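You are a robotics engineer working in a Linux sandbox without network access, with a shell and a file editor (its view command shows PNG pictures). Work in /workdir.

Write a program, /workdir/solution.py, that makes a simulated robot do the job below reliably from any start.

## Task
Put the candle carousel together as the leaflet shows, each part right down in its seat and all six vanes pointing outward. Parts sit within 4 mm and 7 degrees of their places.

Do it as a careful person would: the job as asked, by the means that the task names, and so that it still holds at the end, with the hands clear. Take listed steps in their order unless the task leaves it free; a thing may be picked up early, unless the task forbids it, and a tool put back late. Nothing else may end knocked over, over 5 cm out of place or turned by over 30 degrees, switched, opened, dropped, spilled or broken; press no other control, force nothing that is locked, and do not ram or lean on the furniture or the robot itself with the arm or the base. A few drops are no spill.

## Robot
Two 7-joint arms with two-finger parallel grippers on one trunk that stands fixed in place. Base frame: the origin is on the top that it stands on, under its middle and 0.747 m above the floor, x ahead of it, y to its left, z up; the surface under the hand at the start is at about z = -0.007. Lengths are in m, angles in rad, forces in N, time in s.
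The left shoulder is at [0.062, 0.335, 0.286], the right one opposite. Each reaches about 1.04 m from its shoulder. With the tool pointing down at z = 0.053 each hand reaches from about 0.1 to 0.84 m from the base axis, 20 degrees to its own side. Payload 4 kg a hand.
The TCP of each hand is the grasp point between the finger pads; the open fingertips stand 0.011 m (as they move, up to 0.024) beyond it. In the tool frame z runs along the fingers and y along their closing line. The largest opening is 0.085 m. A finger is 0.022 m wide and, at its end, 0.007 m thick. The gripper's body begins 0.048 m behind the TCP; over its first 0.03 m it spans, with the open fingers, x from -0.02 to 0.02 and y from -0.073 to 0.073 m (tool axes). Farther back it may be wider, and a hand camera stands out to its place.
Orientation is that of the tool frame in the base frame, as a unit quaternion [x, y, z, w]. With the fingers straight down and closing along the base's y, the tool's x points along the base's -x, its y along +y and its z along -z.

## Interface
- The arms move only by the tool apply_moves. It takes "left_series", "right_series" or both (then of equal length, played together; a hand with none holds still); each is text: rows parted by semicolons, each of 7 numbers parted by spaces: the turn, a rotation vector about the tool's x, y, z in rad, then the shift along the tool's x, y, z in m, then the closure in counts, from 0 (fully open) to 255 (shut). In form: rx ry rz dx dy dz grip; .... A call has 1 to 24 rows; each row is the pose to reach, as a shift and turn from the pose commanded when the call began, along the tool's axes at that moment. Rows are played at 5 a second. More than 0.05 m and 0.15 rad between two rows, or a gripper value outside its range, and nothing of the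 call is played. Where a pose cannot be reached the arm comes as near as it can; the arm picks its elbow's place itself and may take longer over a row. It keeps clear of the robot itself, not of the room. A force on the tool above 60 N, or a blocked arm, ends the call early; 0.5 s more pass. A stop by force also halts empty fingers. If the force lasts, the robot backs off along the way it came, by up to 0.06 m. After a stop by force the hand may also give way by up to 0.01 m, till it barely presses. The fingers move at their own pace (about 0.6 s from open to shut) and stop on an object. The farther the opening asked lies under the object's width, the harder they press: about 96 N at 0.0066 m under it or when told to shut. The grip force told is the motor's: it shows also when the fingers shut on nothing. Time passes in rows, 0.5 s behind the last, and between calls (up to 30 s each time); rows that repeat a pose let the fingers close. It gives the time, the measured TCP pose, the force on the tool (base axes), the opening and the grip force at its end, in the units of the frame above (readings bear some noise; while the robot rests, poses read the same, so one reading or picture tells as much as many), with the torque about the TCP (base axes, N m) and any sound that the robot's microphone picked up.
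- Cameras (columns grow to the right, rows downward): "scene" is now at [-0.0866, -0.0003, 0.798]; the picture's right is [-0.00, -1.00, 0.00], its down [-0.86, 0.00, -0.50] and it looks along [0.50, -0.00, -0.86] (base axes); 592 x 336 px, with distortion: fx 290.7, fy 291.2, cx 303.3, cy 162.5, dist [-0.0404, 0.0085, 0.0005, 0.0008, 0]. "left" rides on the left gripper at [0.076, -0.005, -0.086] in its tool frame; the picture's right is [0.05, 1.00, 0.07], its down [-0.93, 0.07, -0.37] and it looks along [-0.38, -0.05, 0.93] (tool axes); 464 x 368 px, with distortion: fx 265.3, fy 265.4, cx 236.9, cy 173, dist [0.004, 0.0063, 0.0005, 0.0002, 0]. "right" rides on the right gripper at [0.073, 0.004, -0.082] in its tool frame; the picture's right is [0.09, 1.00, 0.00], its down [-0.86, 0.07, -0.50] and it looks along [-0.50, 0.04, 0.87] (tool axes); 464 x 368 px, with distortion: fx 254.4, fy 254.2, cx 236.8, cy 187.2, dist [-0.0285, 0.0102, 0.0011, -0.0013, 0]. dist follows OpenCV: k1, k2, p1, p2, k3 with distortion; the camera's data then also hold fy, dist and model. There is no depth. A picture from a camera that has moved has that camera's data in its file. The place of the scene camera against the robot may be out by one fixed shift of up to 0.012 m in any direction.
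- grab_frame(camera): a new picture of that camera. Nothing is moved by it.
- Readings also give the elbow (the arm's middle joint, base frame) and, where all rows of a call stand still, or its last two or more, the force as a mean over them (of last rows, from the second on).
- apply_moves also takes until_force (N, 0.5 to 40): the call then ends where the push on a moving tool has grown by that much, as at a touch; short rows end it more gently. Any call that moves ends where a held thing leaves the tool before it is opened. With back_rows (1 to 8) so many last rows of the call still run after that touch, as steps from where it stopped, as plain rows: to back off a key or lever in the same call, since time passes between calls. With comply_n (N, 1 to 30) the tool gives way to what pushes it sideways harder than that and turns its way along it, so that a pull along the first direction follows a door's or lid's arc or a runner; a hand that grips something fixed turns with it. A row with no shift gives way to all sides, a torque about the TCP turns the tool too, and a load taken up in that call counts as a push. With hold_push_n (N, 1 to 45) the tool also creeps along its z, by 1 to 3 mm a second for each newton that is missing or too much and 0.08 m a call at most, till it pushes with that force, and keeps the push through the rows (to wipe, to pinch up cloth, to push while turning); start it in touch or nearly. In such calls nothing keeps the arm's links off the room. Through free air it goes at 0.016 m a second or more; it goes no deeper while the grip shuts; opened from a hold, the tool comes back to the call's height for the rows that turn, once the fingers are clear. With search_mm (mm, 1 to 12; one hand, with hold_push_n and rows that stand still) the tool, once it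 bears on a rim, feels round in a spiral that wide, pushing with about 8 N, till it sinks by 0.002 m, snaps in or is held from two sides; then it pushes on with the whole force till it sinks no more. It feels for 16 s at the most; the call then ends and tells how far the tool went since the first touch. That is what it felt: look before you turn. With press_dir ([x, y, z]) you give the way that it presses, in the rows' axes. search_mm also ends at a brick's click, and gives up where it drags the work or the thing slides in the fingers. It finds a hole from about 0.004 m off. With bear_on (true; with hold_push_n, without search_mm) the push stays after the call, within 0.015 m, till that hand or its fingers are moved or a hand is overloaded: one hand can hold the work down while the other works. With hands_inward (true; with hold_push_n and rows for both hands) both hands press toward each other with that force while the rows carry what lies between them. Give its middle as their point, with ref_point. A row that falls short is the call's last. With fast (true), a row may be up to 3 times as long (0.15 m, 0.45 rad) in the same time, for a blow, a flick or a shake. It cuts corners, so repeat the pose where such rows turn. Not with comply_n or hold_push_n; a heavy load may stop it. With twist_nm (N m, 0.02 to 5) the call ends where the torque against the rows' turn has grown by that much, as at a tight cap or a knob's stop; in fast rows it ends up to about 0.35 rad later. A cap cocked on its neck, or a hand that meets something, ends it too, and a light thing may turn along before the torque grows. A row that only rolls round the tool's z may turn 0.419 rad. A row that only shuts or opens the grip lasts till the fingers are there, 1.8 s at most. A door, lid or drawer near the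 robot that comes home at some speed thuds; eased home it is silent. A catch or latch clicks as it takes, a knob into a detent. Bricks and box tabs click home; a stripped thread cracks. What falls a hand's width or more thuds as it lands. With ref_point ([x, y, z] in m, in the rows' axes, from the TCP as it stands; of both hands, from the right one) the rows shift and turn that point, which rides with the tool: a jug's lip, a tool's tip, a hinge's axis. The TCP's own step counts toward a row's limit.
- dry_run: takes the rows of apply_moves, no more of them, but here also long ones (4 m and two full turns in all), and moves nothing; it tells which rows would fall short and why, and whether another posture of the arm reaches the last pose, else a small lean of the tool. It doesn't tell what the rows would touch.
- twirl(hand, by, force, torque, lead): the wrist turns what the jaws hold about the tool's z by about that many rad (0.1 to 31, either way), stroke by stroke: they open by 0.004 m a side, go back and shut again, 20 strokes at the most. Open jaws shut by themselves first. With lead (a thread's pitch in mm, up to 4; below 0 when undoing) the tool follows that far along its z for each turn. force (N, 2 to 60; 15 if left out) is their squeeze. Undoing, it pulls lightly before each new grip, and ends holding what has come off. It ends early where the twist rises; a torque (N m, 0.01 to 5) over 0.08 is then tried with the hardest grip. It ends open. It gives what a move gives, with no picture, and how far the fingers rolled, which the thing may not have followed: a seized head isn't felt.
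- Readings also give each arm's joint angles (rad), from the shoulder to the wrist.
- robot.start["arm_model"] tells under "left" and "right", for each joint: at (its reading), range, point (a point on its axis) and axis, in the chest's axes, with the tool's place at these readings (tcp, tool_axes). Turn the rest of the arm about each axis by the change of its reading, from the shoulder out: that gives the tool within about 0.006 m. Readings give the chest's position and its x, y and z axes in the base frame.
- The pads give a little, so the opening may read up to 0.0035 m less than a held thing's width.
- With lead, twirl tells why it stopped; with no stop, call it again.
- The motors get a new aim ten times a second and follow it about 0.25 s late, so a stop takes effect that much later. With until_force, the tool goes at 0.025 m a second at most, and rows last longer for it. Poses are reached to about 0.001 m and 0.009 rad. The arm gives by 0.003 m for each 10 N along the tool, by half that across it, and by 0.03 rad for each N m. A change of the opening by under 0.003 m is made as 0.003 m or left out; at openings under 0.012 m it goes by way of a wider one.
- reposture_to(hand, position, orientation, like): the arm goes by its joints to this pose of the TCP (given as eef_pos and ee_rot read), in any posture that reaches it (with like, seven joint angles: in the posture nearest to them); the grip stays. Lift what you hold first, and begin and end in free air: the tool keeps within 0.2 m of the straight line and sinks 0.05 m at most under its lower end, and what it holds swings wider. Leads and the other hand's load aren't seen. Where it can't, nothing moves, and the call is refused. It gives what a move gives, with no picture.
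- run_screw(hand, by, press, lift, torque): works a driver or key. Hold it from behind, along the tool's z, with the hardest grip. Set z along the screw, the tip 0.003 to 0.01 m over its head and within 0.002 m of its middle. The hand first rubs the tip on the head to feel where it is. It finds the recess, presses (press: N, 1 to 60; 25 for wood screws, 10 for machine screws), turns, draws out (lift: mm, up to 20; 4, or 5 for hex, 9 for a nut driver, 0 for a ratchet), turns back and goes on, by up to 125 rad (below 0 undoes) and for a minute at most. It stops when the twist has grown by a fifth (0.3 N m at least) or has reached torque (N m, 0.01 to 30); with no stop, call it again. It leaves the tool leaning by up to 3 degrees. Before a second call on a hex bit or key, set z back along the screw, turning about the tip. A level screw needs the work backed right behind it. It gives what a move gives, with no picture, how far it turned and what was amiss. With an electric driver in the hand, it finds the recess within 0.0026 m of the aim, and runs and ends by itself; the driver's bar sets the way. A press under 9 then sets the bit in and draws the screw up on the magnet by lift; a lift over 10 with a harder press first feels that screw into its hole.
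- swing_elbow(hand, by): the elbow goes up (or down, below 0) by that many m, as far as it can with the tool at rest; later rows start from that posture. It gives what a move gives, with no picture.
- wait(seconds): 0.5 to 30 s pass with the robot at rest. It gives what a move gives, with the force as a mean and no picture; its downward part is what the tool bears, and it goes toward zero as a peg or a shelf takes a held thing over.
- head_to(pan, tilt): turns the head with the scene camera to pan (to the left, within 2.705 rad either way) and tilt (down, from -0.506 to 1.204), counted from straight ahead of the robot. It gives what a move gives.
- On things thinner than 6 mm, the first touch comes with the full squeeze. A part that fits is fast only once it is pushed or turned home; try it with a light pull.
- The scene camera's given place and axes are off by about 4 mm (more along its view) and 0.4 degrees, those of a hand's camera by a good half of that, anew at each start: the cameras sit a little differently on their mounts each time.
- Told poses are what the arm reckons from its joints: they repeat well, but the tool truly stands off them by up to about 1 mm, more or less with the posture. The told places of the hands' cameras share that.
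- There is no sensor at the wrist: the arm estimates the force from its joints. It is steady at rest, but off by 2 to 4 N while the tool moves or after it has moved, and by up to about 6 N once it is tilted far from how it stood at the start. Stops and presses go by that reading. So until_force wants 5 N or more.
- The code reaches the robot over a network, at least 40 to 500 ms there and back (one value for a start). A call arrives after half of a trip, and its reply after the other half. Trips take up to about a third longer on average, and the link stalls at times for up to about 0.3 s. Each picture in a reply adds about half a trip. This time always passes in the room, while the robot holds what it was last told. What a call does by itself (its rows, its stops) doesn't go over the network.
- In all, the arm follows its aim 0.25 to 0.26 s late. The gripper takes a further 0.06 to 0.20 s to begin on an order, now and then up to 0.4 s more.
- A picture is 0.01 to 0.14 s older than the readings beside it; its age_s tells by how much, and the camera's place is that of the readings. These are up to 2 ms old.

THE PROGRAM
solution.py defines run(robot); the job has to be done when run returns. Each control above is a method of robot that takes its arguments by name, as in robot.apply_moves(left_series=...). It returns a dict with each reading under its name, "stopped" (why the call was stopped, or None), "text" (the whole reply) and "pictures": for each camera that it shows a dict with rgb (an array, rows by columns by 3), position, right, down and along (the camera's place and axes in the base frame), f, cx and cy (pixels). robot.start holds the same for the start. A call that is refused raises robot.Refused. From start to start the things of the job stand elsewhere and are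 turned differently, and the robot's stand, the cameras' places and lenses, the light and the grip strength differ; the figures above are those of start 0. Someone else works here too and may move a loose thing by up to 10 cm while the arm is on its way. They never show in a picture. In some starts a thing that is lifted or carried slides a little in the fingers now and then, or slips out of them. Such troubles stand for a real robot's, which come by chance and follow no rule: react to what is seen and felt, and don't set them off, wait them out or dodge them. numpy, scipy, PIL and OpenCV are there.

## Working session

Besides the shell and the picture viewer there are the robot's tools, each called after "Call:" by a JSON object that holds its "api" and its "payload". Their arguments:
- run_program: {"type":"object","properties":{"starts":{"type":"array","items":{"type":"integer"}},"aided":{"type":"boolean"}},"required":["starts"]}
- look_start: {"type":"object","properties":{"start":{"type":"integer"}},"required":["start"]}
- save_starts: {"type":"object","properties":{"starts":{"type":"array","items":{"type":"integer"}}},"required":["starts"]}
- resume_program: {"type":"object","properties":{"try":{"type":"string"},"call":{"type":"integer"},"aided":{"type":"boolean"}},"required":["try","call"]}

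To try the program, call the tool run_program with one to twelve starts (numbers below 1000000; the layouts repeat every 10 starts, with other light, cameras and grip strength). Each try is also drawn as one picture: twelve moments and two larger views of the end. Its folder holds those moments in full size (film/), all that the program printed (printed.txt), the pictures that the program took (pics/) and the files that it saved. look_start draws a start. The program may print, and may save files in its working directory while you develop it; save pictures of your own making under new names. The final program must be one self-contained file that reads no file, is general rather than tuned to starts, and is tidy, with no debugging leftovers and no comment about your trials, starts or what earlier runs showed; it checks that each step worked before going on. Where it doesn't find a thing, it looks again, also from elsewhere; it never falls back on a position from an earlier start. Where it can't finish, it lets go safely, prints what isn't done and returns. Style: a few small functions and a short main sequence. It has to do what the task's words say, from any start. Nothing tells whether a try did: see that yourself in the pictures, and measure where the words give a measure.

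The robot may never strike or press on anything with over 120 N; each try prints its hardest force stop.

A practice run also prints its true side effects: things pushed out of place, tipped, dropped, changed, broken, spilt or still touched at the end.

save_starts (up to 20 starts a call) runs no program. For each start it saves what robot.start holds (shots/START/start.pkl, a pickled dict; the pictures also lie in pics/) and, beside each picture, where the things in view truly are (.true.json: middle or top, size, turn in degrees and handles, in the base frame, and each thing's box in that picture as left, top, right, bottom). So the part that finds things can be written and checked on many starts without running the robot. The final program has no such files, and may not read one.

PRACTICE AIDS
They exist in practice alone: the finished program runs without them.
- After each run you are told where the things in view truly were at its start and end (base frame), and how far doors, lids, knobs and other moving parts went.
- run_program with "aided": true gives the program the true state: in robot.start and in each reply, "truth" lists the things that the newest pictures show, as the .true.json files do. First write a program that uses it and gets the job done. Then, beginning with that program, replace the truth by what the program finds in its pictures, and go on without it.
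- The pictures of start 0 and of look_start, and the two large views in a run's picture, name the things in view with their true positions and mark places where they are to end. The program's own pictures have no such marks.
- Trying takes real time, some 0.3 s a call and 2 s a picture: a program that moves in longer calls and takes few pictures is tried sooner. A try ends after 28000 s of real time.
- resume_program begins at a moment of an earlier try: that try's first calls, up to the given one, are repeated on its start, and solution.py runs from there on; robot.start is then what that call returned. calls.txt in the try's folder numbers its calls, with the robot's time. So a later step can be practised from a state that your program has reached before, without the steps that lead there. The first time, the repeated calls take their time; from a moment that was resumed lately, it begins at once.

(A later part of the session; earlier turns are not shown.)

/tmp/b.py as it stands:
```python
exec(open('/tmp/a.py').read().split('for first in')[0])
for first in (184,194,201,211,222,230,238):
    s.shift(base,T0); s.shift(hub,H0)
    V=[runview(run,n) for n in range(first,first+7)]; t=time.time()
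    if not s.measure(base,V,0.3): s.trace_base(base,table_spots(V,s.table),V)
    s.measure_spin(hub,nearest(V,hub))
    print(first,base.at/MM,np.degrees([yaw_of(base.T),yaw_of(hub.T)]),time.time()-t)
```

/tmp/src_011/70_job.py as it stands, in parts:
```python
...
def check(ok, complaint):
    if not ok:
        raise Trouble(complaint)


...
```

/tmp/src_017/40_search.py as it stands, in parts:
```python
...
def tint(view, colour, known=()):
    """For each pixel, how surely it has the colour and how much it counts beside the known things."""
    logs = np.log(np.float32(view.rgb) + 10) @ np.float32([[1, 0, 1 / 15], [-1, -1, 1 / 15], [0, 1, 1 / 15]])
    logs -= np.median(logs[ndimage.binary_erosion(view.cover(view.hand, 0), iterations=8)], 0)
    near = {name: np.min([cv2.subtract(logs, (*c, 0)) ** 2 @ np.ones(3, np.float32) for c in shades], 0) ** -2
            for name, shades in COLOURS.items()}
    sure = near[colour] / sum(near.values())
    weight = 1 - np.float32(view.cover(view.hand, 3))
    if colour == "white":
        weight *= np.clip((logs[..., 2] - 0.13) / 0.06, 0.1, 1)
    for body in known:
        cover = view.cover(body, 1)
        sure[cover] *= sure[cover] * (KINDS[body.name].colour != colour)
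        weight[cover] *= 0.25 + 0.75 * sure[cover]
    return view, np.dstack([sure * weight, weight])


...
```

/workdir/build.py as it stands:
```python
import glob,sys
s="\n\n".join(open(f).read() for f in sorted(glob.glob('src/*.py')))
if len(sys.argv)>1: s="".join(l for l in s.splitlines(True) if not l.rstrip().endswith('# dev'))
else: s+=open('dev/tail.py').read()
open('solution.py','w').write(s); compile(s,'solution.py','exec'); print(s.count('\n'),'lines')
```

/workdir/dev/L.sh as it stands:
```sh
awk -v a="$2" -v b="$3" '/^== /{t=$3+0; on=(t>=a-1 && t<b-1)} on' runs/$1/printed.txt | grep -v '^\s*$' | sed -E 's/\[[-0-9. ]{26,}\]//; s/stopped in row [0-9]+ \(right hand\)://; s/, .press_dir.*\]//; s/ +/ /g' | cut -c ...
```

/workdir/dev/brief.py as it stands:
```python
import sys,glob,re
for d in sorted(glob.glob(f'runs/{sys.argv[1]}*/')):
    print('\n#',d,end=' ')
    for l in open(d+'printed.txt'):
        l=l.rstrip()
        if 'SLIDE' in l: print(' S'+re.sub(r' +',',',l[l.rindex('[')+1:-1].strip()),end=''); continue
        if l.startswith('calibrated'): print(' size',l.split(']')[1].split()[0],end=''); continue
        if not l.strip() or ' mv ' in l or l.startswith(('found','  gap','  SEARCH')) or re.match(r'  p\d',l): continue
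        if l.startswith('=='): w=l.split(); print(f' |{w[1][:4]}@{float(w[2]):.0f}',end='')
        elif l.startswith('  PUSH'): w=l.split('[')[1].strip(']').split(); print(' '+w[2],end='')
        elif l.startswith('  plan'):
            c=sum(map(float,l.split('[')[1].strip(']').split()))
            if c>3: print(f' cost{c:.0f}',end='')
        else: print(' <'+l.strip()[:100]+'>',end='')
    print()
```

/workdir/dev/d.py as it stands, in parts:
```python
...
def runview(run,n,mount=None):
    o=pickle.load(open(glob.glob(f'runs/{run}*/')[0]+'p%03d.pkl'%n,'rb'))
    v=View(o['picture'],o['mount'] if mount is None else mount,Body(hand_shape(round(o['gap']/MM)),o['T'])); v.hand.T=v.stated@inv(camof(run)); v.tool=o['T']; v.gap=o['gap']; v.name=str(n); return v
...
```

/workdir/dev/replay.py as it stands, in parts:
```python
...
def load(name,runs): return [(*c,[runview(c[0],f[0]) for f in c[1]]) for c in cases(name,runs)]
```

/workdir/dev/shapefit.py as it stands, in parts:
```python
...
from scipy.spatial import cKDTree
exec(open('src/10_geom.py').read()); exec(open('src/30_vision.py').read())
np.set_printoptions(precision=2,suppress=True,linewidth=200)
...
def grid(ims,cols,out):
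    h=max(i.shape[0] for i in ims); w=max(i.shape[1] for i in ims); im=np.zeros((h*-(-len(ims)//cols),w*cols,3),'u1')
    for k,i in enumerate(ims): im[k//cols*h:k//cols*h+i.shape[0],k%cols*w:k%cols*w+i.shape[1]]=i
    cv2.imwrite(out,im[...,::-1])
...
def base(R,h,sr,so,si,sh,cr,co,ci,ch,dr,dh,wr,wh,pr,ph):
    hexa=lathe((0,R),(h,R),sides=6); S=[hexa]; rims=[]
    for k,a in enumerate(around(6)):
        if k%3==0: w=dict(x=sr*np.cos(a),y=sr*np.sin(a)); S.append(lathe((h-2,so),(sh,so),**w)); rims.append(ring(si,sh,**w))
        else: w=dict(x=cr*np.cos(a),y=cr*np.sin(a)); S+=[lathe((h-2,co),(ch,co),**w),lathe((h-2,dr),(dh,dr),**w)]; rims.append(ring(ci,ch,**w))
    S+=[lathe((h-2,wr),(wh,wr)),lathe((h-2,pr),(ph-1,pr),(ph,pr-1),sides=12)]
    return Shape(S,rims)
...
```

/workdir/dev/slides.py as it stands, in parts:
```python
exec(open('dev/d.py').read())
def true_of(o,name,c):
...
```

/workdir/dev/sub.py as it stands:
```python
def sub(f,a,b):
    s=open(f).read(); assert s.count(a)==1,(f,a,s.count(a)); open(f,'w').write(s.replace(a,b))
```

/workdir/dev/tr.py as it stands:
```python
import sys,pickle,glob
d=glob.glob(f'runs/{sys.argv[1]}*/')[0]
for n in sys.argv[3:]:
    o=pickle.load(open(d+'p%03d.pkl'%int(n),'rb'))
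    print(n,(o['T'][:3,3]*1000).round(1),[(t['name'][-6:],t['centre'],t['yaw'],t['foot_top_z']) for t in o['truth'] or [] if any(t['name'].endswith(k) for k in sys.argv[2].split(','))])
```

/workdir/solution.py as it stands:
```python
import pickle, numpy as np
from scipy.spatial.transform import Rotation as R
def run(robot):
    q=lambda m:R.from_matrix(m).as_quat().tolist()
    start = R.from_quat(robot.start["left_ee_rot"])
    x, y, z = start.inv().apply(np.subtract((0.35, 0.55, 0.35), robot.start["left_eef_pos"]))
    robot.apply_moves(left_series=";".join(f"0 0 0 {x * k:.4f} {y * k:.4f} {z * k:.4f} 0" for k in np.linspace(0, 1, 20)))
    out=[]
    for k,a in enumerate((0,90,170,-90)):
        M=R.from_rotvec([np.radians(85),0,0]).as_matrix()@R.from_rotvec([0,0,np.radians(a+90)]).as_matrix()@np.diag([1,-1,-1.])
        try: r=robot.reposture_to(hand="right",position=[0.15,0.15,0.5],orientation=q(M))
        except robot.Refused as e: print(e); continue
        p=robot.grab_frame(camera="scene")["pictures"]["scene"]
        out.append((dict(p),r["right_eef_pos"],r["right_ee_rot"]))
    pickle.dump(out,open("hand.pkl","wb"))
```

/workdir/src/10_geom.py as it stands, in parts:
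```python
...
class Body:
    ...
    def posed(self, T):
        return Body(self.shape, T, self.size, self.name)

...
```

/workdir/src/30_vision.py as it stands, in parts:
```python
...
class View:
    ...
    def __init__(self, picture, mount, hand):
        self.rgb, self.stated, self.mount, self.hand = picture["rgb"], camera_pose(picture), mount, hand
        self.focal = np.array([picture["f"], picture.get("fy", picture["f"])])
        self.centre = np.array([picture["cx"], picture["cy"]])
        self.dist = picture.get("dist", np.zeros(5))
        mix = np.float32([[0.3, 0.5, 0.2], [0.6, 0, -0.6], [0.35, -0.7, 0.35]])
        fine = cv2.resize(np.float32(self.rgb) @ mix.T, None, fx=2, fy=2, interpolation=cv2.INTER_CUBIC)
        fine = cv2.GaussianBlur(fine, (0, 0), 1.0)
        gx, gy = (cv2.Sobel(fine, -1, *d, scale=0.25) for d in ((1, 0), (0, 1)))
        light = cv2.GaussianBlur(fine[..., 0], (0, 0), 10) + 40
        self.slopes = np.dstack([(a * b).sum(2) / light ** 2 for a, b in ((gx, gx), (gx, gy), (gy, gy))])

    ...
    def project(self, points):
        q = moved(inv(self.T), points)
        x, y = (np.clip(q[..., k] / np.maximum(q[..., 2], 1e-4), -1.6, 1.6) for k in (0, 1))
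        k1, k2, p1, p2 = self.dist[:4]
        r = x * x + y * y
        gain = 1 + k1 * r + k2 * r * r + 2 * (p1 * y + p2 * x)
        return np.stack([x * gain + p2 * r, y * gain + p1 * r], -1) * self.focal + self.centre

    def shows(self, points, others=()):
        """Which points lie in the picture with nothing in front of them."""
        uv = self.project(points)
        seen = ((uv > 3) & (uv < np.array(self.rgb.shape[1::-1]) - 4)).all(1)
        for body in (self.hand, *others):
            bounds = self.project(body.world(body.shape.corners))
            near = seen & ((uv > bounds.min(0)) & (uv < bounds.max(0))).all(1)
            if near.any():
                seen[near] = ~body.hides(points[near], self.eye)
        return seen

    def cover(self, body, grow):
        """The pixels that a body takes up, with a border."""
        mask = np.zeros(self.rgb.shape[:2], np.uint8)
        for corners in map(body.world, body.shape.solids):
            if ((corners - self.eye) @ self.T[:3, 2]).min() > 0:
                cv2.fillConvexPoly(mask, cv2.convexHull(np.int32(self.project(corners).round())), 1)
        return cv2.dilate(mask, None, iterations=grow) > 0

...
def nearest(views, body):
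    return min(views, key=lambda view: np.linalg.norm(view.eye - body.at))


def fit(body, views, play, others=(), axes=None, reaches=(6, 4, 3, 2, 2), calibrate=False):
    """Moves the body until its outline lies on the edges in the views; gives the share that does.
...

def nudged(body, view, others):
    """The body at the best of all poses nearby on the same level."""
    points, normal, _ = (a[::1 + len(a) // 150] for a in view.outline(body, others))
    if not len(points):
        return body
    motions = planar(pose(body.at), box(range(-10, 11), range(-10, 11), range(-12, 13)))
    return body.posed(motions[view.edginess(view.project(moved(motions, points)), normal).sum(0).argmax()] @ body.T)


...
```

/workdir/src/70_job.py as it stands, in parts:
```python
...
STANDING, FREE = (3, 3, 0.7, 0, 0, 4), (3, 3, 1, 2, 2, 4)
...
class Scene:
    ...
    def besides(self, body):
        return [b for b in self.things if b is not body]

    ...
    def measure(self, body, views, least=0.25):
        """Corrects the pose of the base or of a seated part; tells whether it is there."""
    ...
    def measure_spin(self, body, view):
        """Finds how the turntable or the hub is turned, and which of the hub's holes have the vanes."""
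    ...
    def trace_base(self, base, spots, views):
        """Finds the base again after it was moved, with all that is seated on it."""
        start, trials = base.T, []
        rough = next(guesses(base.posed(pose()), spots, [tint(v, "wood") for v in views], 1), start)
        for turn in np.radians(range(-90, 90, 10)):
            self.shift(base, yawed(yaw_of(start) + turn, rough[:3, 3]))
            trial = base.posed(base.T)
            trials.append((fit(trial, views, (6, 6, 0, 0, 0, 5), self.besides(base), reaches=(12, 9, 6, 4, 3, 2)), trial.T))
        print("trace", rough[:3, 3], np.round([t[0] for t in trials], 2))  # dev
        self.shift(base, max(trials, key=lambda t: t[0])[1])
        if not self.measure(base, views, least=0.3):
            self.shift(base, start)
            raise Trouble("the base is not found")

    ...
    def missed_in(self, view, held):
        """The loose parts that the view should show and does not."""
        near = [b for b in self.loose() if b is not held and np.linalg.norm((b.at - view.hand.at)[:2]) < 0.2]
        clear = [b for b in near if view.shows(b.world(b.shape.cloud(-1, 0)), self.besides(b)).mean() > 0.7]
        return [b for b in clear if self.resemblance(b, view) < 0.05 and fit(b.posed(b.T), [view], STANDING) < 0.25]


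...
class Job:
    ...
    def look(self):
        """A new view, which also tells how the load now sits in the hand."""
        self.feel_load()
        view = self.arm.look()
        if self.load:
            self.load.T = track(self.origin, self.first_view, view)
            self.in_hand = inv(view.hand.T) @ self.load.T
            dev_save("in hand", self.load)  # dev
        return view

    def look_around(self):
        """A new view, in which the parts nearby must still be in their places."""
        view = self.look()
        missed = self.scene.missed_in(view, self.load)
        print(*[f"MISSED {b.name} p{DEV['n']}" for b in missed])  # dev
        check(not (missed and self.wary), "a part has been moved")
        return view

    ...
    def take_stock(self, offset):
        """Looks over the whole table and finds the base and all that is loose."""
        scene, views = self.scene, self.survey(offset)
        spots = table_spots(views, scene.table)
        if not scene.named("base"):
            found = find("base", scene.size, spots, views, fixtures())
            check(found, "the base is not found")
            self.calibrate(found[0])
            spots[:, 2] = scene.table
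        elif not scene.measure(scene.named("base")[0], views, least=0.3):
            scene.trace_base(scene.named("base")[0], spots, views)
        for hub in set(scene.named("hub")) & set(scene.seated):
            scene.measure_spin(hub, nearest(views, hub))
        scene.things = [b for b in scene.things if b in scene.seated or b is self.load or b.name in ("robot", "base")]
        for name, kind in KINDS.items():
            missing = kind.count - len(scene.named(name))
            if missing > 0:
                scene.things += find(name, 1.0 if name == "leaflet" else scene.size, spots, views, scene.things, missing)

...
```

```bash
cd /workdir && export OMP_NUM_THREADS=1 OPENBLAS_NUM_THREADS=1; python - <<'E'
exec(open('dev/sub.py').read())
f='src/70_job.py'
sub(f,'''range(-90, 90, 10)):''','''range(-80, 90, 20)):''')
sub(f,'''            trial = base.posed(base.T)
            trials.append((fit(trial, views, (6, 6, 0, 0, 0, 5), self.besides(base), reaches=(12, 9, 6, 4, 3, 2)), trial.T))''','''            trial = nudged(base, nearest(views, base), self.besides(base), stride=3)
            trials.append((fit(trial, views, STANDING, self.besides(base)), trial.T))''')
f='src/30_vision.py'
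sub(f,'def nudged(body, view, others):','def nudged(body, view, others, stride=1):')
sub(f,'''        return body
''','''        return body.posed(body.T)
''')
sub(f,'range(-10, 11), range(-12, 13)))','range(-10, 11), range(-12, 13)) * [stride, stride, 1])')
E
python /tmp/b.py | sed 's/np.float64//g' | cut -c1-170 | grep -v carrier
```

```text
['turntable', 'fir', 'snowman', 'candle', 'candle', 'candle', 'candle', 'post', 'post', 'beam', 'hub', 'vane', 'vane', 'vane', 'vane', 'vane']
[153.61 169.47]
184 [446.4  -47.56  -7.99] [153.61 169.29] 1.2438795566558838
trace [ 0.36  0.03 -0.01] [0.33 0.1  0.27 0.35 0.11 0.36 0.4  0.12 0.32]
194 [362.39  33.13  -8.16] [-179.38 -141.2 ] 7.301995277404785
trace [ 0.37  0.02 -0.01] [0.19 0.12 0.3  0.21 0.1  0.36 0.4  0.1  0.34]
201 [362.36  33.09  -8.34] [-179.38 -140.06] 7.271684169769287
trace [ 0.36  0.03 -0.01] [0.32 0.12 0.14 0.22 0.1  0.4  0.42 0.11 0.31]
211 [362.14  32.67  -7.92] [-179.31 -140.01] 7.773434400558472
trace [ 0.39  0.04 -0.01] [0.31 0.12 0.28 0.31 0.11 0.31 0.35 0.11 0.33]
222 [362.8   32.78  -7.44] [-179.23 -139.52] 8.168146133422852
trace [ 0.36  0.03 -0.01] [0.35 0.12 0.22 0.11 0.12 0.41 0.44 0.11 0.32]
230 [362.57  32.97  -8.05] [-179.48 -140.27] 9.028195142745972
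trace [ 0.36  0.06 -0.01] [0.31 0.12 0.27 0.32 0.11 0.38 0.4  0.12 0.31]
238 [362.27  33.12  -8.06] [-179.54 -152.54] 9.50975489616394
```

```bash
cd /workdir && export OMP_NUM_THREADS=1 OPENBLAS_NUM_THREADS=1; python - <<'E'
exec(open('dev/sub.py').read())
f='src/70_job.py'
sub(f,'''            scene.measure_spin(hub, nearest(views, hub))
''','''            if not scene.measure(hub, views, least=0.3):
                scene.measure_spin(hub, nearest(views, hub))
''')
sub(f,'''            self.in_hand = inv(view.hand.T) @ self.load.T
''','''            self.in_hand, view.held = inv(view.hand.T) @ self.load.T, [self.load.posed(self.load.T)]
''')
sub(f,'''        check(not (missed and self.wary), "a part has been moved")''','''        check(self.load or not (missed and self.wary), "a part has been moved")''')
f='src/30_vision.py'
sub(f,'''        self.focal = np''','''        self.held = []
        self.focal = np''')
sub(f,'''        for body in (self.hand, *others):''','''        for body in (self.hand, *self.held, *others):''')
sub('src/40_search.py','''    weight = 1 - np.float32(view.cover(view.hand, 3))''','''    weight = 1 - np.float32(np.any([view.cover(body, 3) for body in (view.hand, *view.held)], 0))''')
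E
python build.py; grep -n "missed_in" -A5 src/70_job.py | head -30
```

```text
1277 lines
104:    def missed_in(self, view, held):
105-        """The loose parts that the view should show and does not."""
106-        near = [b for b in self.loose() if b is not held and np.linalg.norm((b.at - view.hand.at)[:2]) < 0.2]
107-        clear = [b for b in near if view.shows(b.world(b.shape.cloud(-1, 0)), self.besides(b)).mean() > 0.7]
108-        return [b for b in clear if self.resemblance(b, view) < 0.05 and fit(b.posed(b.T), [view], STANDING) < 0.25]
109-
--
169:        missed = self.scene.missed_in(view, self.load)
170-        print(*[f"MISSED {b.name} p{DEV['n']}" for b in missed])  # dev
171-        check(self.load or not (missed and self.wary), "a part has been moved")
172-        return view
173-
174-    def look_down_at(self, goal):
```

```bash
cd /workdir && python - <<'E'
exec(open('dev/sub.py').read())
f='src/70_job.py'
sub(f,'def missed_in(self, view, held):','def missed_in(self, view):')
sub(f,'if b is not held and np','if np')
sub(f,'''        missed = self.scene.missed_in(view, self.load)
        print(*[f"MISSED {b.name} p{DEV['n']}" for b in missed])  # dev
        check(self.load or not (missed and self.wary), "a part has been moved")''','''        print(*[f"MISSED {b.name} p{DEV['n']}" for b in self.scene.missed_in(view)])  # dev
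        check(self.load or not self.wary or not self.scene.missed_in(view), "a part has been moved")''')
E
cat > dev/slips.py <<'E'
import glob,re,sys
for f in sorted(glob.glob(f'runs/{sys.argv[1]}*/printed.txt')):
    prev=None; since=0
    for l in open(f):
        if l.startswith('=='): name=l.split()[1]
        if 'gripped' in l: since=0
        m=re.match(r'\s+mv t=(\d+) (\[[^\]]*\]).* gap (\S+) \[[^\]]*\] ?(.*)',l)
        if not m: continue
        since+=1
        if prev and (float(m[3])<3<float(prev[3]) or 'left the tool' in l) and since<12: print(f[5:18],name,since,prev[1],prev[2],m[1],m[2],m[3],m[4][:30])
        prev=m
E
python dev/slips.py 0
```

```text
011_start58/p vane 3 670 [ 684. -222.  267.] 672 [ 620. -161.  279.] 0.0 swing stopped (right hand): th
016_start54/p vane 3 952 [ 855. -206.  257.] 955 [ 729. -111.  257.] 0.0  stopped in row 5 (right hand)
017_start114/ vane 3 806 [ 641. -237.  258.] 812 [ 580. -136.  260.] 0.0 swing stopped (right hand): th
017_start114/ vane 2 1033 [ 862. -207.   51.] 1034 [ 861. -207.  203.] 0.0  stopped in row 5 (right hand)
```

```bash
cd /workdir && python build.py && python -m pyflakes solution.py 2>&1 | head
```

```text
1276 lines
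python3.13: No module named pyflakes
```

Call:
{"api": "run_program", "payload": {"starts": [114,115,103,120,121,122], "aided": true}}

```text
start 114: the program ran to its end; ended at 1426 s after 650 calls; force stops 0; side effects: none; picture: runs/023_start114/film.png
truly, at the start (base frame, m): carousel base middle [0.449, -0.05, 0.013], turned 154.0 degrees; turntable middle [0.155, -0.133, 0.068], turned -155.0 degrees; toy fir middle [0.187, 0.209, 0.022], turned -134.0 degrees; toy snowman middle [0.281, 0.182, 0.02], turned -28.0 degrees; turned post middle [0.332, 0.051, 0.056], turned 113.0 degrees; turned post middle [0.356, 0.101, 0.056], turned 126.0 degrees; cross beam middle [0.527, 0.083, -0.002], turned -36.0 degrees; small candle middle [0.431, 0.192, 0.026], turned 134.0 degrees; small candle middle [0.373, 0.134, 0.026], turned 110.0 degrees; small candle middle [0.314, 0.217, 0.026], turned 176.0 degrees; small candle middle [0.23, 0.202, 0.026], turned 158.0 degrees; vane hub middle [0.661, -0.071, 0.004], turned -1.0 degrees; vane middle [0.879, -0.235, -0.001], turned -80.0 degrees; vane middle [0.735, -0.175, 0.014], turned -39.0 degrees; vane middle [0.701, -0.217, 0.014], turned -39.0 degrees; vane middle [0.667, -0.258, 0.014], turned -39.0 degrees
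truly, at the end (base frame, m): carousel base middle [0.454, -0.027, 0.013], turned 155.0 degrees; turntable middle [0.454, -0.027, 0.088], turned -180.0 degrees; toy fir middle [0.454, -0.059, 0.05], turned -106.0 degrees; toy snowman middle [0.454, 0.004, 0.048], turned 176.0 degrees; turned post middle [0.386, 0.004, 0.073], turned 82.0 degrees; turned post middle [0.522, -0.059, 0.073], turned 94.0 degrees; cross beam middle [0.454, -0.027, 0.128], turned -25.0 degrees; small candle middle [0.391, -0.071, 0.045], turned 73.0 degrees; small candle middle [0.461, -0.104, 0.045], turned 2.0 degrees; small candle middle [0.447, 0.049, 0.045], turned 70.0 degrees; small candle middle [0.517, 0.017, 0.045], turned 81.0 degrees; vane hub middle [0.455, -0.027, 0.158], turned 108.0 degrees; vane middle [0.499, 0.023, 0.168], turned 48.0 degrees; vane middle [0.41, -0.077, 0.171], turned -132.0 degrees; vane middle [0.476, -0.091, 0.169], turned -72.0 degrees; vane middle [0.434, 0.036, 0.169], turned 108.0 degrees

start 115: the program ran to its end; ended at 1161 s after 673 calls; force stops 0; side effects: none; picture: runs/023_start115/film.png
truly, at the start (base frame, m): carousel base middle [0.34, -0.17, 0.013], turned 118.0 degrees; turntable middle [0.137, -0.064, 0.069], turned -52.0 degrees; toy fir middle [0.059, 0.078, 0.022], turned 149.0 degrees; toy snowman middle [0.129, 0.077, 0.021], turned 95.0 degrees; turned post middle [0.288, 0.035, 0.058], turned 159.0 degrees; turned post middle [0.207, 0.071, 0.058], turned 160.0 degrees; cross beam middle [0.432, -0.01, -0.002], turned -37.0 degrees; small candle middle [0.337, 0.062, 0.026], turned 162.0 degrees; small candle middle [0.263, 0.004, 0.026], turned 104.0 degrees; small candle middle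 [0.265, 0.066, 0.026], turned 173.0 degrees; small candle middle [0.254, 0.155, 0.026], turned 131.0 degrees; vane hub middle [0.598, -0.117, 0.005], turned -99.0 degrees; vane middle [0.766, -0.23, -0.001], turned -23.0 degrees; vane middle [0.663, -0.244, 0.014], turned -40.0 degrees; vane middle [0.628, -0.286, 0.014], turned -40.0 degrees; vane middle [0.593, -0.329, 0.014], turned -40.0 degrees
truly, at the end (base frame, m): carousel base middle [0.339, -0.171, 0.013], turned 118.0 degrees; turntable middle [0.339, -0.171, 0.09], turned -2.0 degrees; toy fir middle [0.34, -0.139, 0.051], turned 171.0 degrees; toy snowman middle [0.338, -0.203, 0.049], turned -27.0 degrees; turned post middle [0.303, -0.104, 0.075], turned 157.0 degrees; turned post middle [0.375, -0.239, 0.075], turned 92.0 degrees; cross beam middle [0.339, -0.171, 0.131], turned -62.0 degrees; small candle middle [0.38, -0.105, 0.046], turned 144.0 degrees; small candle middle [0.261, -0.169, 0.046], turned -12.0 degrees; small candle middle [0.297, -0.238, 0.046], turned 27.0 degrees; small candle middle [0.417, -0.174, 0.046], turned 102.0 degrees; vane hub middle [0.467, -0.155, 0.02], turned 127.0 degrees; vane middle [0.766, -0.23, -0.001], turned -23.0 degrees; vane middle [0.663, -0.244, 0.014], turned -40.0 degrees; vane middle [0.628, -0.286, 0.014], turned -40.0 degrees; vane middle [0.593, -0.329, 0.014], turned -40.0 degrees

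start 103: the program ran to its end; ended at 1037 s after 498 calls; force stops 0; side effects: none; picture: runs/023_start103/film.png
truly, at the start (base frame, m): carousel base middle [0.383, -0.082, 0.019], turned -58.0 degrees; turntable middle [0.096, -0.105, 0.076], turned 62.0 degrees; toy fir middle [0.237, 0.193, 0.028], turned 108.0 degrees; toy snowman middle [0.143, 0.045, 0.027], turned -69.0 degrees; turned post middle [0.414, 0.103, 0.064], turned 171.0 degrees; turned post middle [0.228, 0.066, 0.064], turned 142.0 degrees; cross beam middle [0.573, 0.0, 0.004], turned 138.0 degrees; small candle middle [0.258, 0.131, 0.032], turned 165.0 degrees; small candle middle [0.32, 0.142, 0.032], turned 127.0 degrees; small candle middle [0.33, 0.101, 0.032], turned 104.0 degrees; small candle middle [0.279, 0.244, 0.032], turned 125.0 degrees; vane hub middle [0.584, -0.161, 0.011], turned -142.0 degrees; vane middle [0.769, -0.173, 0.02], turned -46.0 degrees; vane middle [0.729, -0.211, 0.02], turned -46.0 degrees; vane middle [0.689, -0.249, 0.02], turned -46.0 degrees; vane middle [0.649, -0.288, 0.02], turned -46.0 degrees
truly, at the end (base frame, m): carousel base middle [0.383, -0.082, 0.019], turned -58.0 degrees; turntable middle [0.383, -0.082, 0.097], turned -1.0 degrees; toy snowman middle [0.384, -0.049, 0.056], turned -92.0 degrees; turned post middle [0.424, -0.147, 0.082], turned 126.0 degrees; turned post middle [0.343, -0.016, 0.082], turned 139.0 degrees; cross beam middle [0.383, -0.082, 0.138], turned 122.0 degrees; small candle middle [0.304, -0.084, 0.052], turned -101.0 degrees; small candle middle [0.421, -0.012, 0.052], turned 64.0 degrees; small candle middle [0.346, -0.151, 0.052], turned 69.0 degrees; small candle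 middle [0.462, -0.079, 0.052], turned 112.0 degrees; vane hub middle [0.383, -0.082, 0.169], turned 123.0 degrees; vane middle [0.421, -0.139, 0.182], turned -57.0 degrees; vane middle [0.314, -0.086, 0.18], turned -177.0 degrees; vane middle [0.352, -0.143, 0.181], turned -117.0 degrees; vane middle [0.345, -0.024, 0.18], turned 123.0 degrees; vane middle [0.452, -0.078, 0.181], turned 3.0 degrees

start 120: the program ran to its end; ended at 1204 s after 619 calls; force stops 0; side effects: none; picture: runs/023_start120/film.png
truly, at the start (base frame, m): carousel base middle [0.391, -0.154, 0.013], turned 137.0 degrees; turntable middle [0.209, -0.06, 0.066], turned 142.0 degrees; toy fir middle [0.165, 0.245, 0.021], turned 160.0 degrees; toy snowman middle [0.337, 0.068, 0.02], turned -177.0 degrees; turned post middle [0.417, 0.069, 0.055], turned 99.0 degrees; turned post middle [0.374, 0.015, 0.055], turned 115.0 degrees; cross beam middle [0.555, -0.101, -0.002], turned 142.0 degrees; small candle middle [0.259, 0.102, 0.025], turned 96.0 degrees; small candle middle [0.361, 0.183, 0.025], turned 116.0 degrees; small candle middle [0.375, 0.125, 0.025], turned 95.0 degrees; small candle middle [0.315, 0.167, 0.025], turned 140.0 degrees; vane hub middle [0.484, -0.326, 0.005], turned -156.0 degrees; vane middle [0.698, -0.294, 0.013], turned -46.0 degrees; vane middle [0.661, -0.33, 0.013], turned -46.0 degrees; vane middle [0.624, -0.365, 0.013], turned -46.0 degrees; vane middle [0.586, -0.401, 0.013], turned -46.0 degrees
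truly, at the end (base frame, m): carousel base middle [0.391, -0.153, 0.013], turned 137.0 degrees; turntable middle [0.391, -0.153, 0.085], turned 105.0 degrees; toy snowman middle [0.369, -0.173, 0.047], turned 179.0 degrees; turned post middle [0.339, -0.103, 0.071], turned 61.0 degrees; turned post middle [0.444, -0.202, 0.071], turned 76.0 degrees; cross beam middle [0.391, -0.152, 0.124], turned 137.0 degrees; small candle middle [0.462, -0.131, 0.044], turned 9.0 degrees; small candle middle [0.375, -0.225, 0.044], turned -1.0 degrees; small candle middle [0.408, -0.081, 0.044], turned -143.0 degrees; small candle middle [0.321, -0.174, 0.044], turned 97.0 degrees; vane hub middle [0.391, -0.152, 0.153], turned -116.0 degrees; vane middle [0.327, -0.157, 0.163], turned -176.0 degrees; vane middle [0.456, -0.148, 0.164], turned 4.0 degrees; vane middle [0.42, -0.094, 0.163], turned 64.0 degrees; vane middle [0.363, -0.21, 0.164], turned -116.0 degrees; vane middle [0.355, -0.099, 0.163], turned 124.0 degrees

start 121: the program ran to its end; ended at 1289 s after 583 calls; force stops 0; side effects: none; picture: runs/023_start121/film.png
truly, at the start (base frame, m): carousel base middle [0.416, -0.053, 0.018], turned 146.0 degrees; turntable middle [0.205, 0.044, 0.073], turned 164.0 degrees; toy fir middle [0.159, 0.152, 0.027], turned -58.0 degrees; toy snowman middle [0.124, -0.099, 0.026], turned 76.0 degrees; turned post middle [0.332, 0.106, 0.062], turned 157.0 degrees; turned post middle [0.41, 0.163, 0.062], turned 121.0 degrees; cross beam middle [0.538, 0.043, 0.003], turned 143.0 degrees; small candle middle [0.363, 0.151, 0.031], turned 129.0 degrees; small candle middle [0.262, 0.178, 0.031], turned 129.0 degrees; small candle middle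 [0.327, 0.244, 0.031], turned 141.0 degrees; small candle middle [0.304, 0.159, 0.031], turned 167.0 degrees; vane hub middle [0.528, -0.196, 0.01], turned -47.0 degrees; vane middle [0.768, -0.17, 0.019], turned -46.0 degrees; vane middle [0.729, -0.208, 0.019], turned -46.0 degrees; vane middle [0.69, -0.245, 0.019], turned -46.0 degrees; vane middle [0.651, -0.282, 0.019], turned -46.0 degrees
truly, at the end (base frame, m): carousel base middle [0.417, -0.055, 0.018], turned 143.0 degrees; turntable middle [0.417, -0.055, 0.094], turned 141.0 degrees; toy snowman middle [0.397, -0.08, 0.054], turned -27.0 degrees; turned post middle [0.357, -0.009, 0.079], turned 126.0 degrees; turned post middle [0.476, -0.1, 0.079], turned 76.0 degrees; cross beam middle [0.417, -0.055, 0.134], turned 143.0 degrees; small candle middle [0.427, 0.021, 0.05], turned 65.0 degrees; small candle middle [0.346, -0.084, 0.05], turned -22.0 degrees; small candle middle [0.488, -0.025, 0.05], turned 56.0 degrees; small candle middle [0.407, -0.131, 0.05], turned -36.0 degrees; vane hub middle [0.417, -0.055, 0.164], turned 9.0 degrees; vane middle [0.441, 0.008, 0.175], turned 69.0 degrees; vane middle [0.459, -0.107, 0.175], turned -51.0 degrees; vane middle [0.393, -0.117, 0.175], turned -111.0 degrees; vane middle [0.375, -0.003, 0.176], turned 129.0 degrees; vane middle [0.483, -0.045, 0.175], turned 9.0 degrees

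start 122: the program ran to its end; ended at 1033 s after 567 calls; force stops 0; side effects: none; picture: runs/023_start122/film.png
truly, at the start (base frame, m): carousel base middle [0.389, -0.102, 0.014], turned 127.0 degrees; turntable middle [0.198, 0.04, 0.067], turned 150.0 degrees; toy fir middle [0.217, -0.204, 0.023], turned 32.0 degrees; toy snowman middle [0.191, 0.189, 0.022], turned 158.0 degrees; turned post middle [0.325, 0.063, 0.056], turned 142.0 degrees; turned post middle [0.26, 0.144, 0.056], turned 163.0 degrees; cross beam middle [0.565, 0.002, 0.0], turned 117.0 degrees; small candle middle [0.436, 0.146, 0.027], turned 166.0 degrees; small candle middle [0.365, 0.198, 0.027], turned 107.0 degrees; small candle middle [0.334, 0.13, 0.027], turned 165.0 degrees; small candle middle [0.306, 0.245, 0.027], turned 159.0 degrees; vane hub middle [0.488, -0.244, 0.006], turned 172.0 degrees; vane middle [0.728, -0.358, 0.001], turned 34.0 degrees; vane middle [0.716, -0.2, 0.015], turned -44.0 degrees; vane middle [0.68, -0.237, 0.015], turned -44.0 degrees; vane middle [0.644, -0.274, 0.015], turned -44.0 degrees
truly, at the end (base frame, m): carousel base middle [0.389, -0.103, 0.014], turned 127.0 degrees; turntable middle [0.389, -0.102, 0.087], turned 126.0 degrees; toy fir middle [0.413, -0.085, 0.05], turned -17.0 degrees; toy snowman middle [0.378, -0.131, 0.048], turned 13.0 degrees; turned post middle [0.432, -0.16, 0.073], turned 44.0 degrees; turned post middle [0.346, -0.045, 0.073], turned -177.0 degrees; cross beam middle [0.389, -0.103, 0.125], turned -53.0 degrees; small candle middle [0.462, -0.094, 0.045], turned 72.0 degrees; small candle middle [0.418, -0.035, 0.045], turned 146.0 degrees; small candle middle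 [0.359, -0.17, 0.045], turned 46.0 degrees; small candle middle [0.316, -0.111, 0.045], turned -138.0 degrees; vane hub middle [0.389, -0.102, 0.154], turned -39.0 degrees; vane middle [0.379, -0.166, 0.165], turned -99.0 degrees; vane middle [0.439, -0.143, 0.165], turned -39.0 degrees; vane middle [0.329, -0.126, 0.166], turned -159.0 degrees; vane middle [0.398, -0.039, 0.165], turned 81.0 degrees
```

```bash
cd /workdir && python dev/brief.py 023 | sed -E 's/<REFUSED ([0-9])[^>]*>/R\1/g' | cut -c1-1300
```

```text
# runs/023_start103/  |turn@0 size 1.027 S2.4,0.,-2. S1.2,0.,-2.2 S0.,0.2,-2.8 0. |fir@176 -0.8 |snow@230 cost4 S-0.2,0.2,0.4 -0.3 |cand@281 -0.9 |cand@325 -1.1 |cand@372 0.2 |cand@415 -0.9 |post@454 0.5 |post@493 0.5 |beam@531 <beam: it slipped out of the fingers> |beam@547 0.5 |hub@632 <MISSED hub p95> <hub: a part has been moved> |hub@646 1.6 |vane@736 0.3 |vane@782 S0.,0.2,8.6 4.2 0.3 |vane@837 -0.2 |vane@882 cost7 -0.4 |vane@933 cost6 0.9 |vane@988 cost3 0.1

# runs/023_start114/  |turn@0 size 0.997 -0.5 |fir@159 cost3 -1.7 |snow@207 S0.,-1.4,0. S-0.2,-1.2,0.2 S-0.2,-1.2,0. -1.3 |cand@275 -1.4 |cand@320 -0.5 |cand@364 -1.4 |cand@409 S0.,2.,0. S0.,2.,-0.6 S0.,2.2,-0.8 0.5 |post@458 -0.1 |post@500 -0.3 |beam@541 0.4 |hub@588 <hub: it slipped out of the fingers> |hub@610 S0.,2.4,-0.4 S-0.2,2.2,-0.2 -0.4 |vane@698 cost41 -0.2 |vane@749 cost42 -0.1 |vane@803 cost44 0.4 |vane@855 cost45 <vane: the hand does not get there> |vane@868 cost47 0.3 |vane@951 cost44 S0.,0.2,2.2 S0.2,0.2,2.2 -0.3 |vane@1012 cost40 cost5 R2 R1 R0 <vane: it had to be laid down anew> |vane@1096 cost40 cost5 <vane: the fingers did not get it> |vane@1180 cost40 cost7 <vane: it had to be laid down anew> |vane@1297 <trace [ 0.45 -0.03 -0.01] [0.17 0.36 0.15 0.16 0.42 0.14 0.15 0.26 0.22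]> cost10 -0.4

# runs/023_start115/  |turn@0 size 1.023 -0.4 |fir@153 cost5 -1.9 |snow@200 cost3 -1.2 |cand@252 -1.3 |cand@292 11.6 -1.1 |cand@336 cost3 -1. |cand@387 S0.,2.6,-0.6 S0.,2.2,-1. S0.2,2.4,-0.6 -0.7 |post@429 -0.8 |post@463 0. |beam@499 S-0.2,3.8,0. S-0.2,3.4,-0.2 S-0.2,3.4,0. 0.8 |hub@540 <hub: it slipped out of the fingers> |hub@559 cost40 cost40 <hub: there is no room to take it> |hub@609 cost40 cost40 cost40 <hub: there is no room to take it> |hub@662 cost40 cost40 <hub: there is no room to take it> |hub@719 cost40 cost40 <hub: there is no room to take it> |hub@775 cost40 cost40 <hub: there is no room to take it> |hub@828 cost40 cost40 <hub: there is no room to take it> |hub@880 cost40 cost40 <hub: there is no room to take it> |hub@936 cost40 cost40 <hub: there is no room to take it> |hub@993 cost40 cost40 <hub: there is no room to take it> |hub@1049 cost40 cost40 <hub: there is no room to take it> |hub@1101 cost40 cost40 <hub: there is no room to take it> <Stopped: the hub could not be seated. Not in place: hub, vane, vane, vane, vane, vane, vane.>

# runs/023_start120/  |turn@0 size 0.962 0.2 |fir@151 -1.6 |snow@202 cost4 8.7 8.6 8.6 8.6 8.6 8.3 8.3 8.3 8.4 8.4 8.3 8.3 8.5 8.3 -0.4 |cand@318 -0.2 |cand@362 -0.8 |cand@403 -0.7 |cand@445 -0.8 |post@489 0.9 |post@531 0.2 |beam@568 0.8 |hub@610 -0.2 |vane@653 0.5 |vane@701 -0.2 |vane@745 cost8 0. |vane@798 cost4 -0.1 |vane@846 cost4 -0.1 |vane@897 <vane: it slipped out of the fingers> |vane@918 cost40 cost5 <vane: it had to be laid down anew> |vane@1016 cost40 cost14 <vane: it had to be laid down anew> |vane@1119 0.3

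# runs/023_start121/  |turn@0 size 0.998 -0.6 |fir@159 <MISSED candle p20 MISSED candle p20> <fir: a part has been moved> |fir@172 <MISSED candle p29 MISSED post p29> -1.5 |snow@280 5.5 -1.4 |cand@343 -1.4 |cand@396 -1.2 |cand@451 -0.3 |cand@507 S0.6,-6.,1.6 S0.,-7.2,-1.2 S0.6,-8.8,1. S1.2,-8.,4.2 S1.6,-1.4,5.2 13. 4.9 5.1 5. 4.7 4.9 5. 4.7 S0.8,-8.,5.8 S1.6,-7.,0.4 S0.4,-8.8,3. S0.,-4.8,-3.6 6.7 6.6 6.9 7.8 6.2 7. 7.8 S2.6,-5.4,-0.8 S1.8,-8.,2. S1.2,-7.6,8.4 S0.,-8.8,-0.6 8.5 8.4 8.5 8.5 8.7 8.6 8.6 <candle: it does not go down into its seat> |cand@677 S-2.6,-3.8,-3.2 S-2.4,-4.6,-5. S-2.6,-3.8,-1.6 S6.4,14.4,-2.4 S3.6,0.8,-4. 11.2 11.1 10.5 11. -1.1 |post@786 -0.2 |post@833 -0.2 |beam@875 -0.4 |hub@928 -0.9 |vane@975 -0.3 |vane@1024 -0.1 |vane@1078 -0.3 |vane@1127 cost8 -0.3 |vane@1182 cost6 -0.1 |vane@1229 cost3 -0.2

# runs/023_start122/  |turn@0 size 0.959 -0.1 |fir@141 -1.1 |snow@183 cost3 8. 8.1 8. 8. 8.1 7.9 7.9 8.4 8.1 8.4 8.1 8.1 8.3 8.3 7.9 5.9 8. 6.2 5.6 5.6 5.5 6. 5.3 5.7 5.4 <snowman: it does not go down into its seat> |snow@328 1.3 |cand@421 -0.3 |cand@463 -1.2 |cand@504 -0.8 |cand@544 -0.7 |post@584 -0.3 |post@625 0.2 |beam@661 0.8 |hub@712 0. |vane@760 cost6 -0.2 |vane@803 cost6 0.6 |vane@841 cost6 0.2 |vane@884 cost8 S0.4,4.,0. S1.,2.6,0.6 -1.2 |vane@932 cost4 S2.2,2.2,0.2 S0.2,1.4,-1. -2.2 |vane@985 cost5 S0.8,1.,-2. S0.4,1.,-1.8 S0.2,-0.6,-3.2 0.2
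```

```bash
cd /workdir && python dev/slips.py 023; bash dev/L.sh 023_start115 540 559 170; bash dev/L.sh 023_start114 588 610 170 | tail -9;  bash dev/L.sh 023_start103 531 547 170 | tail -7; python dev/tr.py 023_start115 hub 90 100
```

```text
023_start103/ beam 2 545 [573.   1.  49.] 547 [573.   0. 236.] 0.0  stopped in row 5 (right hand)
023_start114/ hub 1 606 [661. -70.  16.] 608 [661. -70.  41.] 0.0  stopped in row 4 (right hand)
023_start115/ hub 2 557 [ 598. -117.   40.] 559 [ 598. -117.  226.] 10.4  stopped in row 5 (right hand)
023_start115/ hub 3 559 [ 598. -117.  226.] 559 [ 598. -116.  235.] 0.0  stopped in row 1 (right hand)
023_start120/ vane 3 915 [ 601. -343.  254.] 918 [ 598. -334.  254.] 0.0 swing stopped (right hand): th
== hub 539.6
 mv t=544 [ 599. -117. 226.] e [-0. -0.6 -0.6] [-0. -0. 0.1] F [-1.5, -1.2, -1.6] gap 84.8 swing 
 plan [0.]
 mv t=547 [ 599. -117. 227.] e [ 0.1 -0.4 0.1] [-0. 0. -0.1] F [-1.2, -0.8, -0.7] gap 84.8 swing 
 p83 approach hub q 0.72 0.67 [-0.8 -0.3 0.1] [-0. -0. 0.2]
 mv t=551 [ 598. -117. 61.] e [-0.4 -0.2 -0.2] [-0. -0.1 -0.2] F [0.6, -0.3, 0.6] gap 72.8 
 p84 approach hub q 0.73 0.70 [-0.2 0. -0.2] [ 0. -0. -0.]
 mv t=554 [ 598. -117. 15.] e [-0.1 -0.4 -0. ] [-0. -0. -0.2] F [0.8, -0.4, -1.1] gap 72.8 {'until_force': 6} 
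 mv t=555 [ 598. -117. 15.] e [-0.2 -0.5 0.3] [-0. -0. -0.2] F [0.9, -0.4, -0.9] gap 56.8 
 gap 0.0568 0.0569 Hold(point=(0, 0, 14), width=55.6, reach=9, slack=28, yaw=90, roll=0)
 p85 gripped hub q 0.00 0.00 [-0.6 0.2 -0.3] [0.1 0. 0.4]
 mv t=557 [ 598. -117. 40.] e [ 0.4 -0.1 0.3] [-0. -0. -0.2] F [-1.1, -0.1, -1.8] gap 56.8 
 mv t=559 [ 598. -117. 226.] e [-0.1 -0. -0.2] [-0. -0.1 -0.2] F [-0.5, -0.3, -0.7] gap 10.4 the held thing left the tool; the commanded pose is now the measured one 
 mv TEXT ["right joints allow a turn about the tool's z of: [2.967, -4.014]", 'heard: thud', ' the held thing left the tool; the commanded pose is now the measured one']
hub: it slipped out of the fingers
 p84 approach hub q 0.78 0.64 [ 0.3 -0.1 0.6] [ 0. 0. -0.3]
 mv t=604 [661. -70. 15.] e [ 0.4 0.2 -0.3] [-0.1 0. 0.3] F [-0.3, -1.2, 1.1] gap 71.1 {'until_force': 6} 
 mv t=606 [661. -70. 16.] e [0.4 0.1 0. ] [-0.1 -0.1 -0.2] F [0.1, -1.5, 3.0] gap 55.8 
 gap 0.0558 0.0554 Hold(point=(0, 0, 14), width=55.6, reach=9, slack=28, yaw=90, roll=0)
 p85 gripped hub q 0.00 0.00 [-0. 0.5 -0.1] [ 0.1 -0.1 0.3]
 mv t=608 [661. -70. 41.] e [0.3 0.4 0.9] [-0. -0.1 -0.1] F [-1.5, 0.0, -1.2] gap 0.0 the held thing left the tool; the commanded pose is now the measured one 
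 mv TEXT ["right joints allow a turn about the tool's z of: [2.443, -4.363]", ' the held thing left the tool; the commanded pose is now the measured one']
 mv t=610 [661. -70. 223.] e [0.1 0.1 0.2] [0. 0. 0.] F [0.6, 1.4, 1.2] gap 0.0 
hub: it slipped out of the fingers
 mv t=543 [573. 1. 24.] e [ 0.3 0.3 -0.2] [-0.1 0.1 -0.1] F [-0.9, 0.5, 0.9] gap 25.6 
 gap 0.0256 0.0257 Hold(point=(0, 0, 5.5), width=25, reach=3.5, slack=20, yaw=0, roll=0)
 p78 gripped beam q 0.00 0.00 [0. 0. 0.4] [-0. -0.1 -0.1]
 mv t=545 [573. 1. 49.] e [0.4 0.3 0.3] [-0.1 0.1 -0.1] F [-1.3, -0.2, -1.6] gap 25.6 
 mv t=547 [573. 0. 236.] e [-0.2 0.2 0.3] [ 0. -0. -0.1] F [-1.3, 0.0, -1.5] gap 0.0 the held thing left the tool; the commanded pose is now the measured one 
 mv TEXT ["right joints allow a turn about the tool's z of: [1.92, -4.712]", 'heard: thud', ' the held thing left the tool; the commanded pose is now the measured one']
beam: it slipped out of the fingers
90 [392.2  29.  370.6] [('ne hub', [0.467, -0.155, 0.02], 127.0, [-0.022, 0.063])]
100 [ 197.8 -135.4  371. ] [('ne hub', [0.467, -0.155, 0.02], 127.0, [-0.022, 0.063])]
```

```bash
cd /workdir && export OMP_NUM_THREADS=1 OPENBLAS_NUM_THREADS=1; grep "found hub" runs/023_start115/printed.txt | cut -c1-120; cat > dev/at.py <<'E'
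# usage: at.py RUN x,y,z half k cols n n n
exec(open('dev/d.py').read())
run,p,h,k,cols=sys.argv[1:6]; p=np.array(p.split(','),float)*MM; h=int(h); ims=[]
for n in map(int,sys.argv[6:]):
    v=runview(run,n); u=v.project(p[None])[0].round().astype(int)
    im=np.pad(v.rgb,((600,600),(600,600),(0,0)))[u[1]+600-h:u[1]+600+h,u[0]+600-h:u[0]+600+h]
    im=cv2.resize(im,None,fx=float(k),fy=float(k),interpolation=cv2.INTER_CUBIC); cv2.putText(im,str(n),(3,16),0,.6,(255,255,0),2); ims.append(im)
grid(ims,int(cols),'v/s.png')
E
python dev/at.py 023_start115 467,-155,20 35 4 4 86 87 88 89 90 91 92 103
```

```text
found hub [ 599. -117.   -9.][0.78 0.67]0
found hub [ 478. -147.   19.][0.78 0.55]90
found hub [ 458. -163.   19.][0.76 0.55]90
found hub [ 458. -163.   19.][0.77 0.47]90
found hub [ 478. -147.   19.][0.75 0.48]90
found hub [ 478. -147.   19.][0.75 0.5 ]90
found hub [ 478. -147.   19.][0.79 0.54]90
found hub [ 458. -163.   19.][0.76 0.54]90
found hub [ 478. -147.   20.][0.76 0.5 ]90
found hub [ 478. -147.   20.][0.76 0.47]90
found hub [ 478. -147.   19.][0.76 0.55]90
found hub [ 478. -147.   20.][0.79 0.55]90
```

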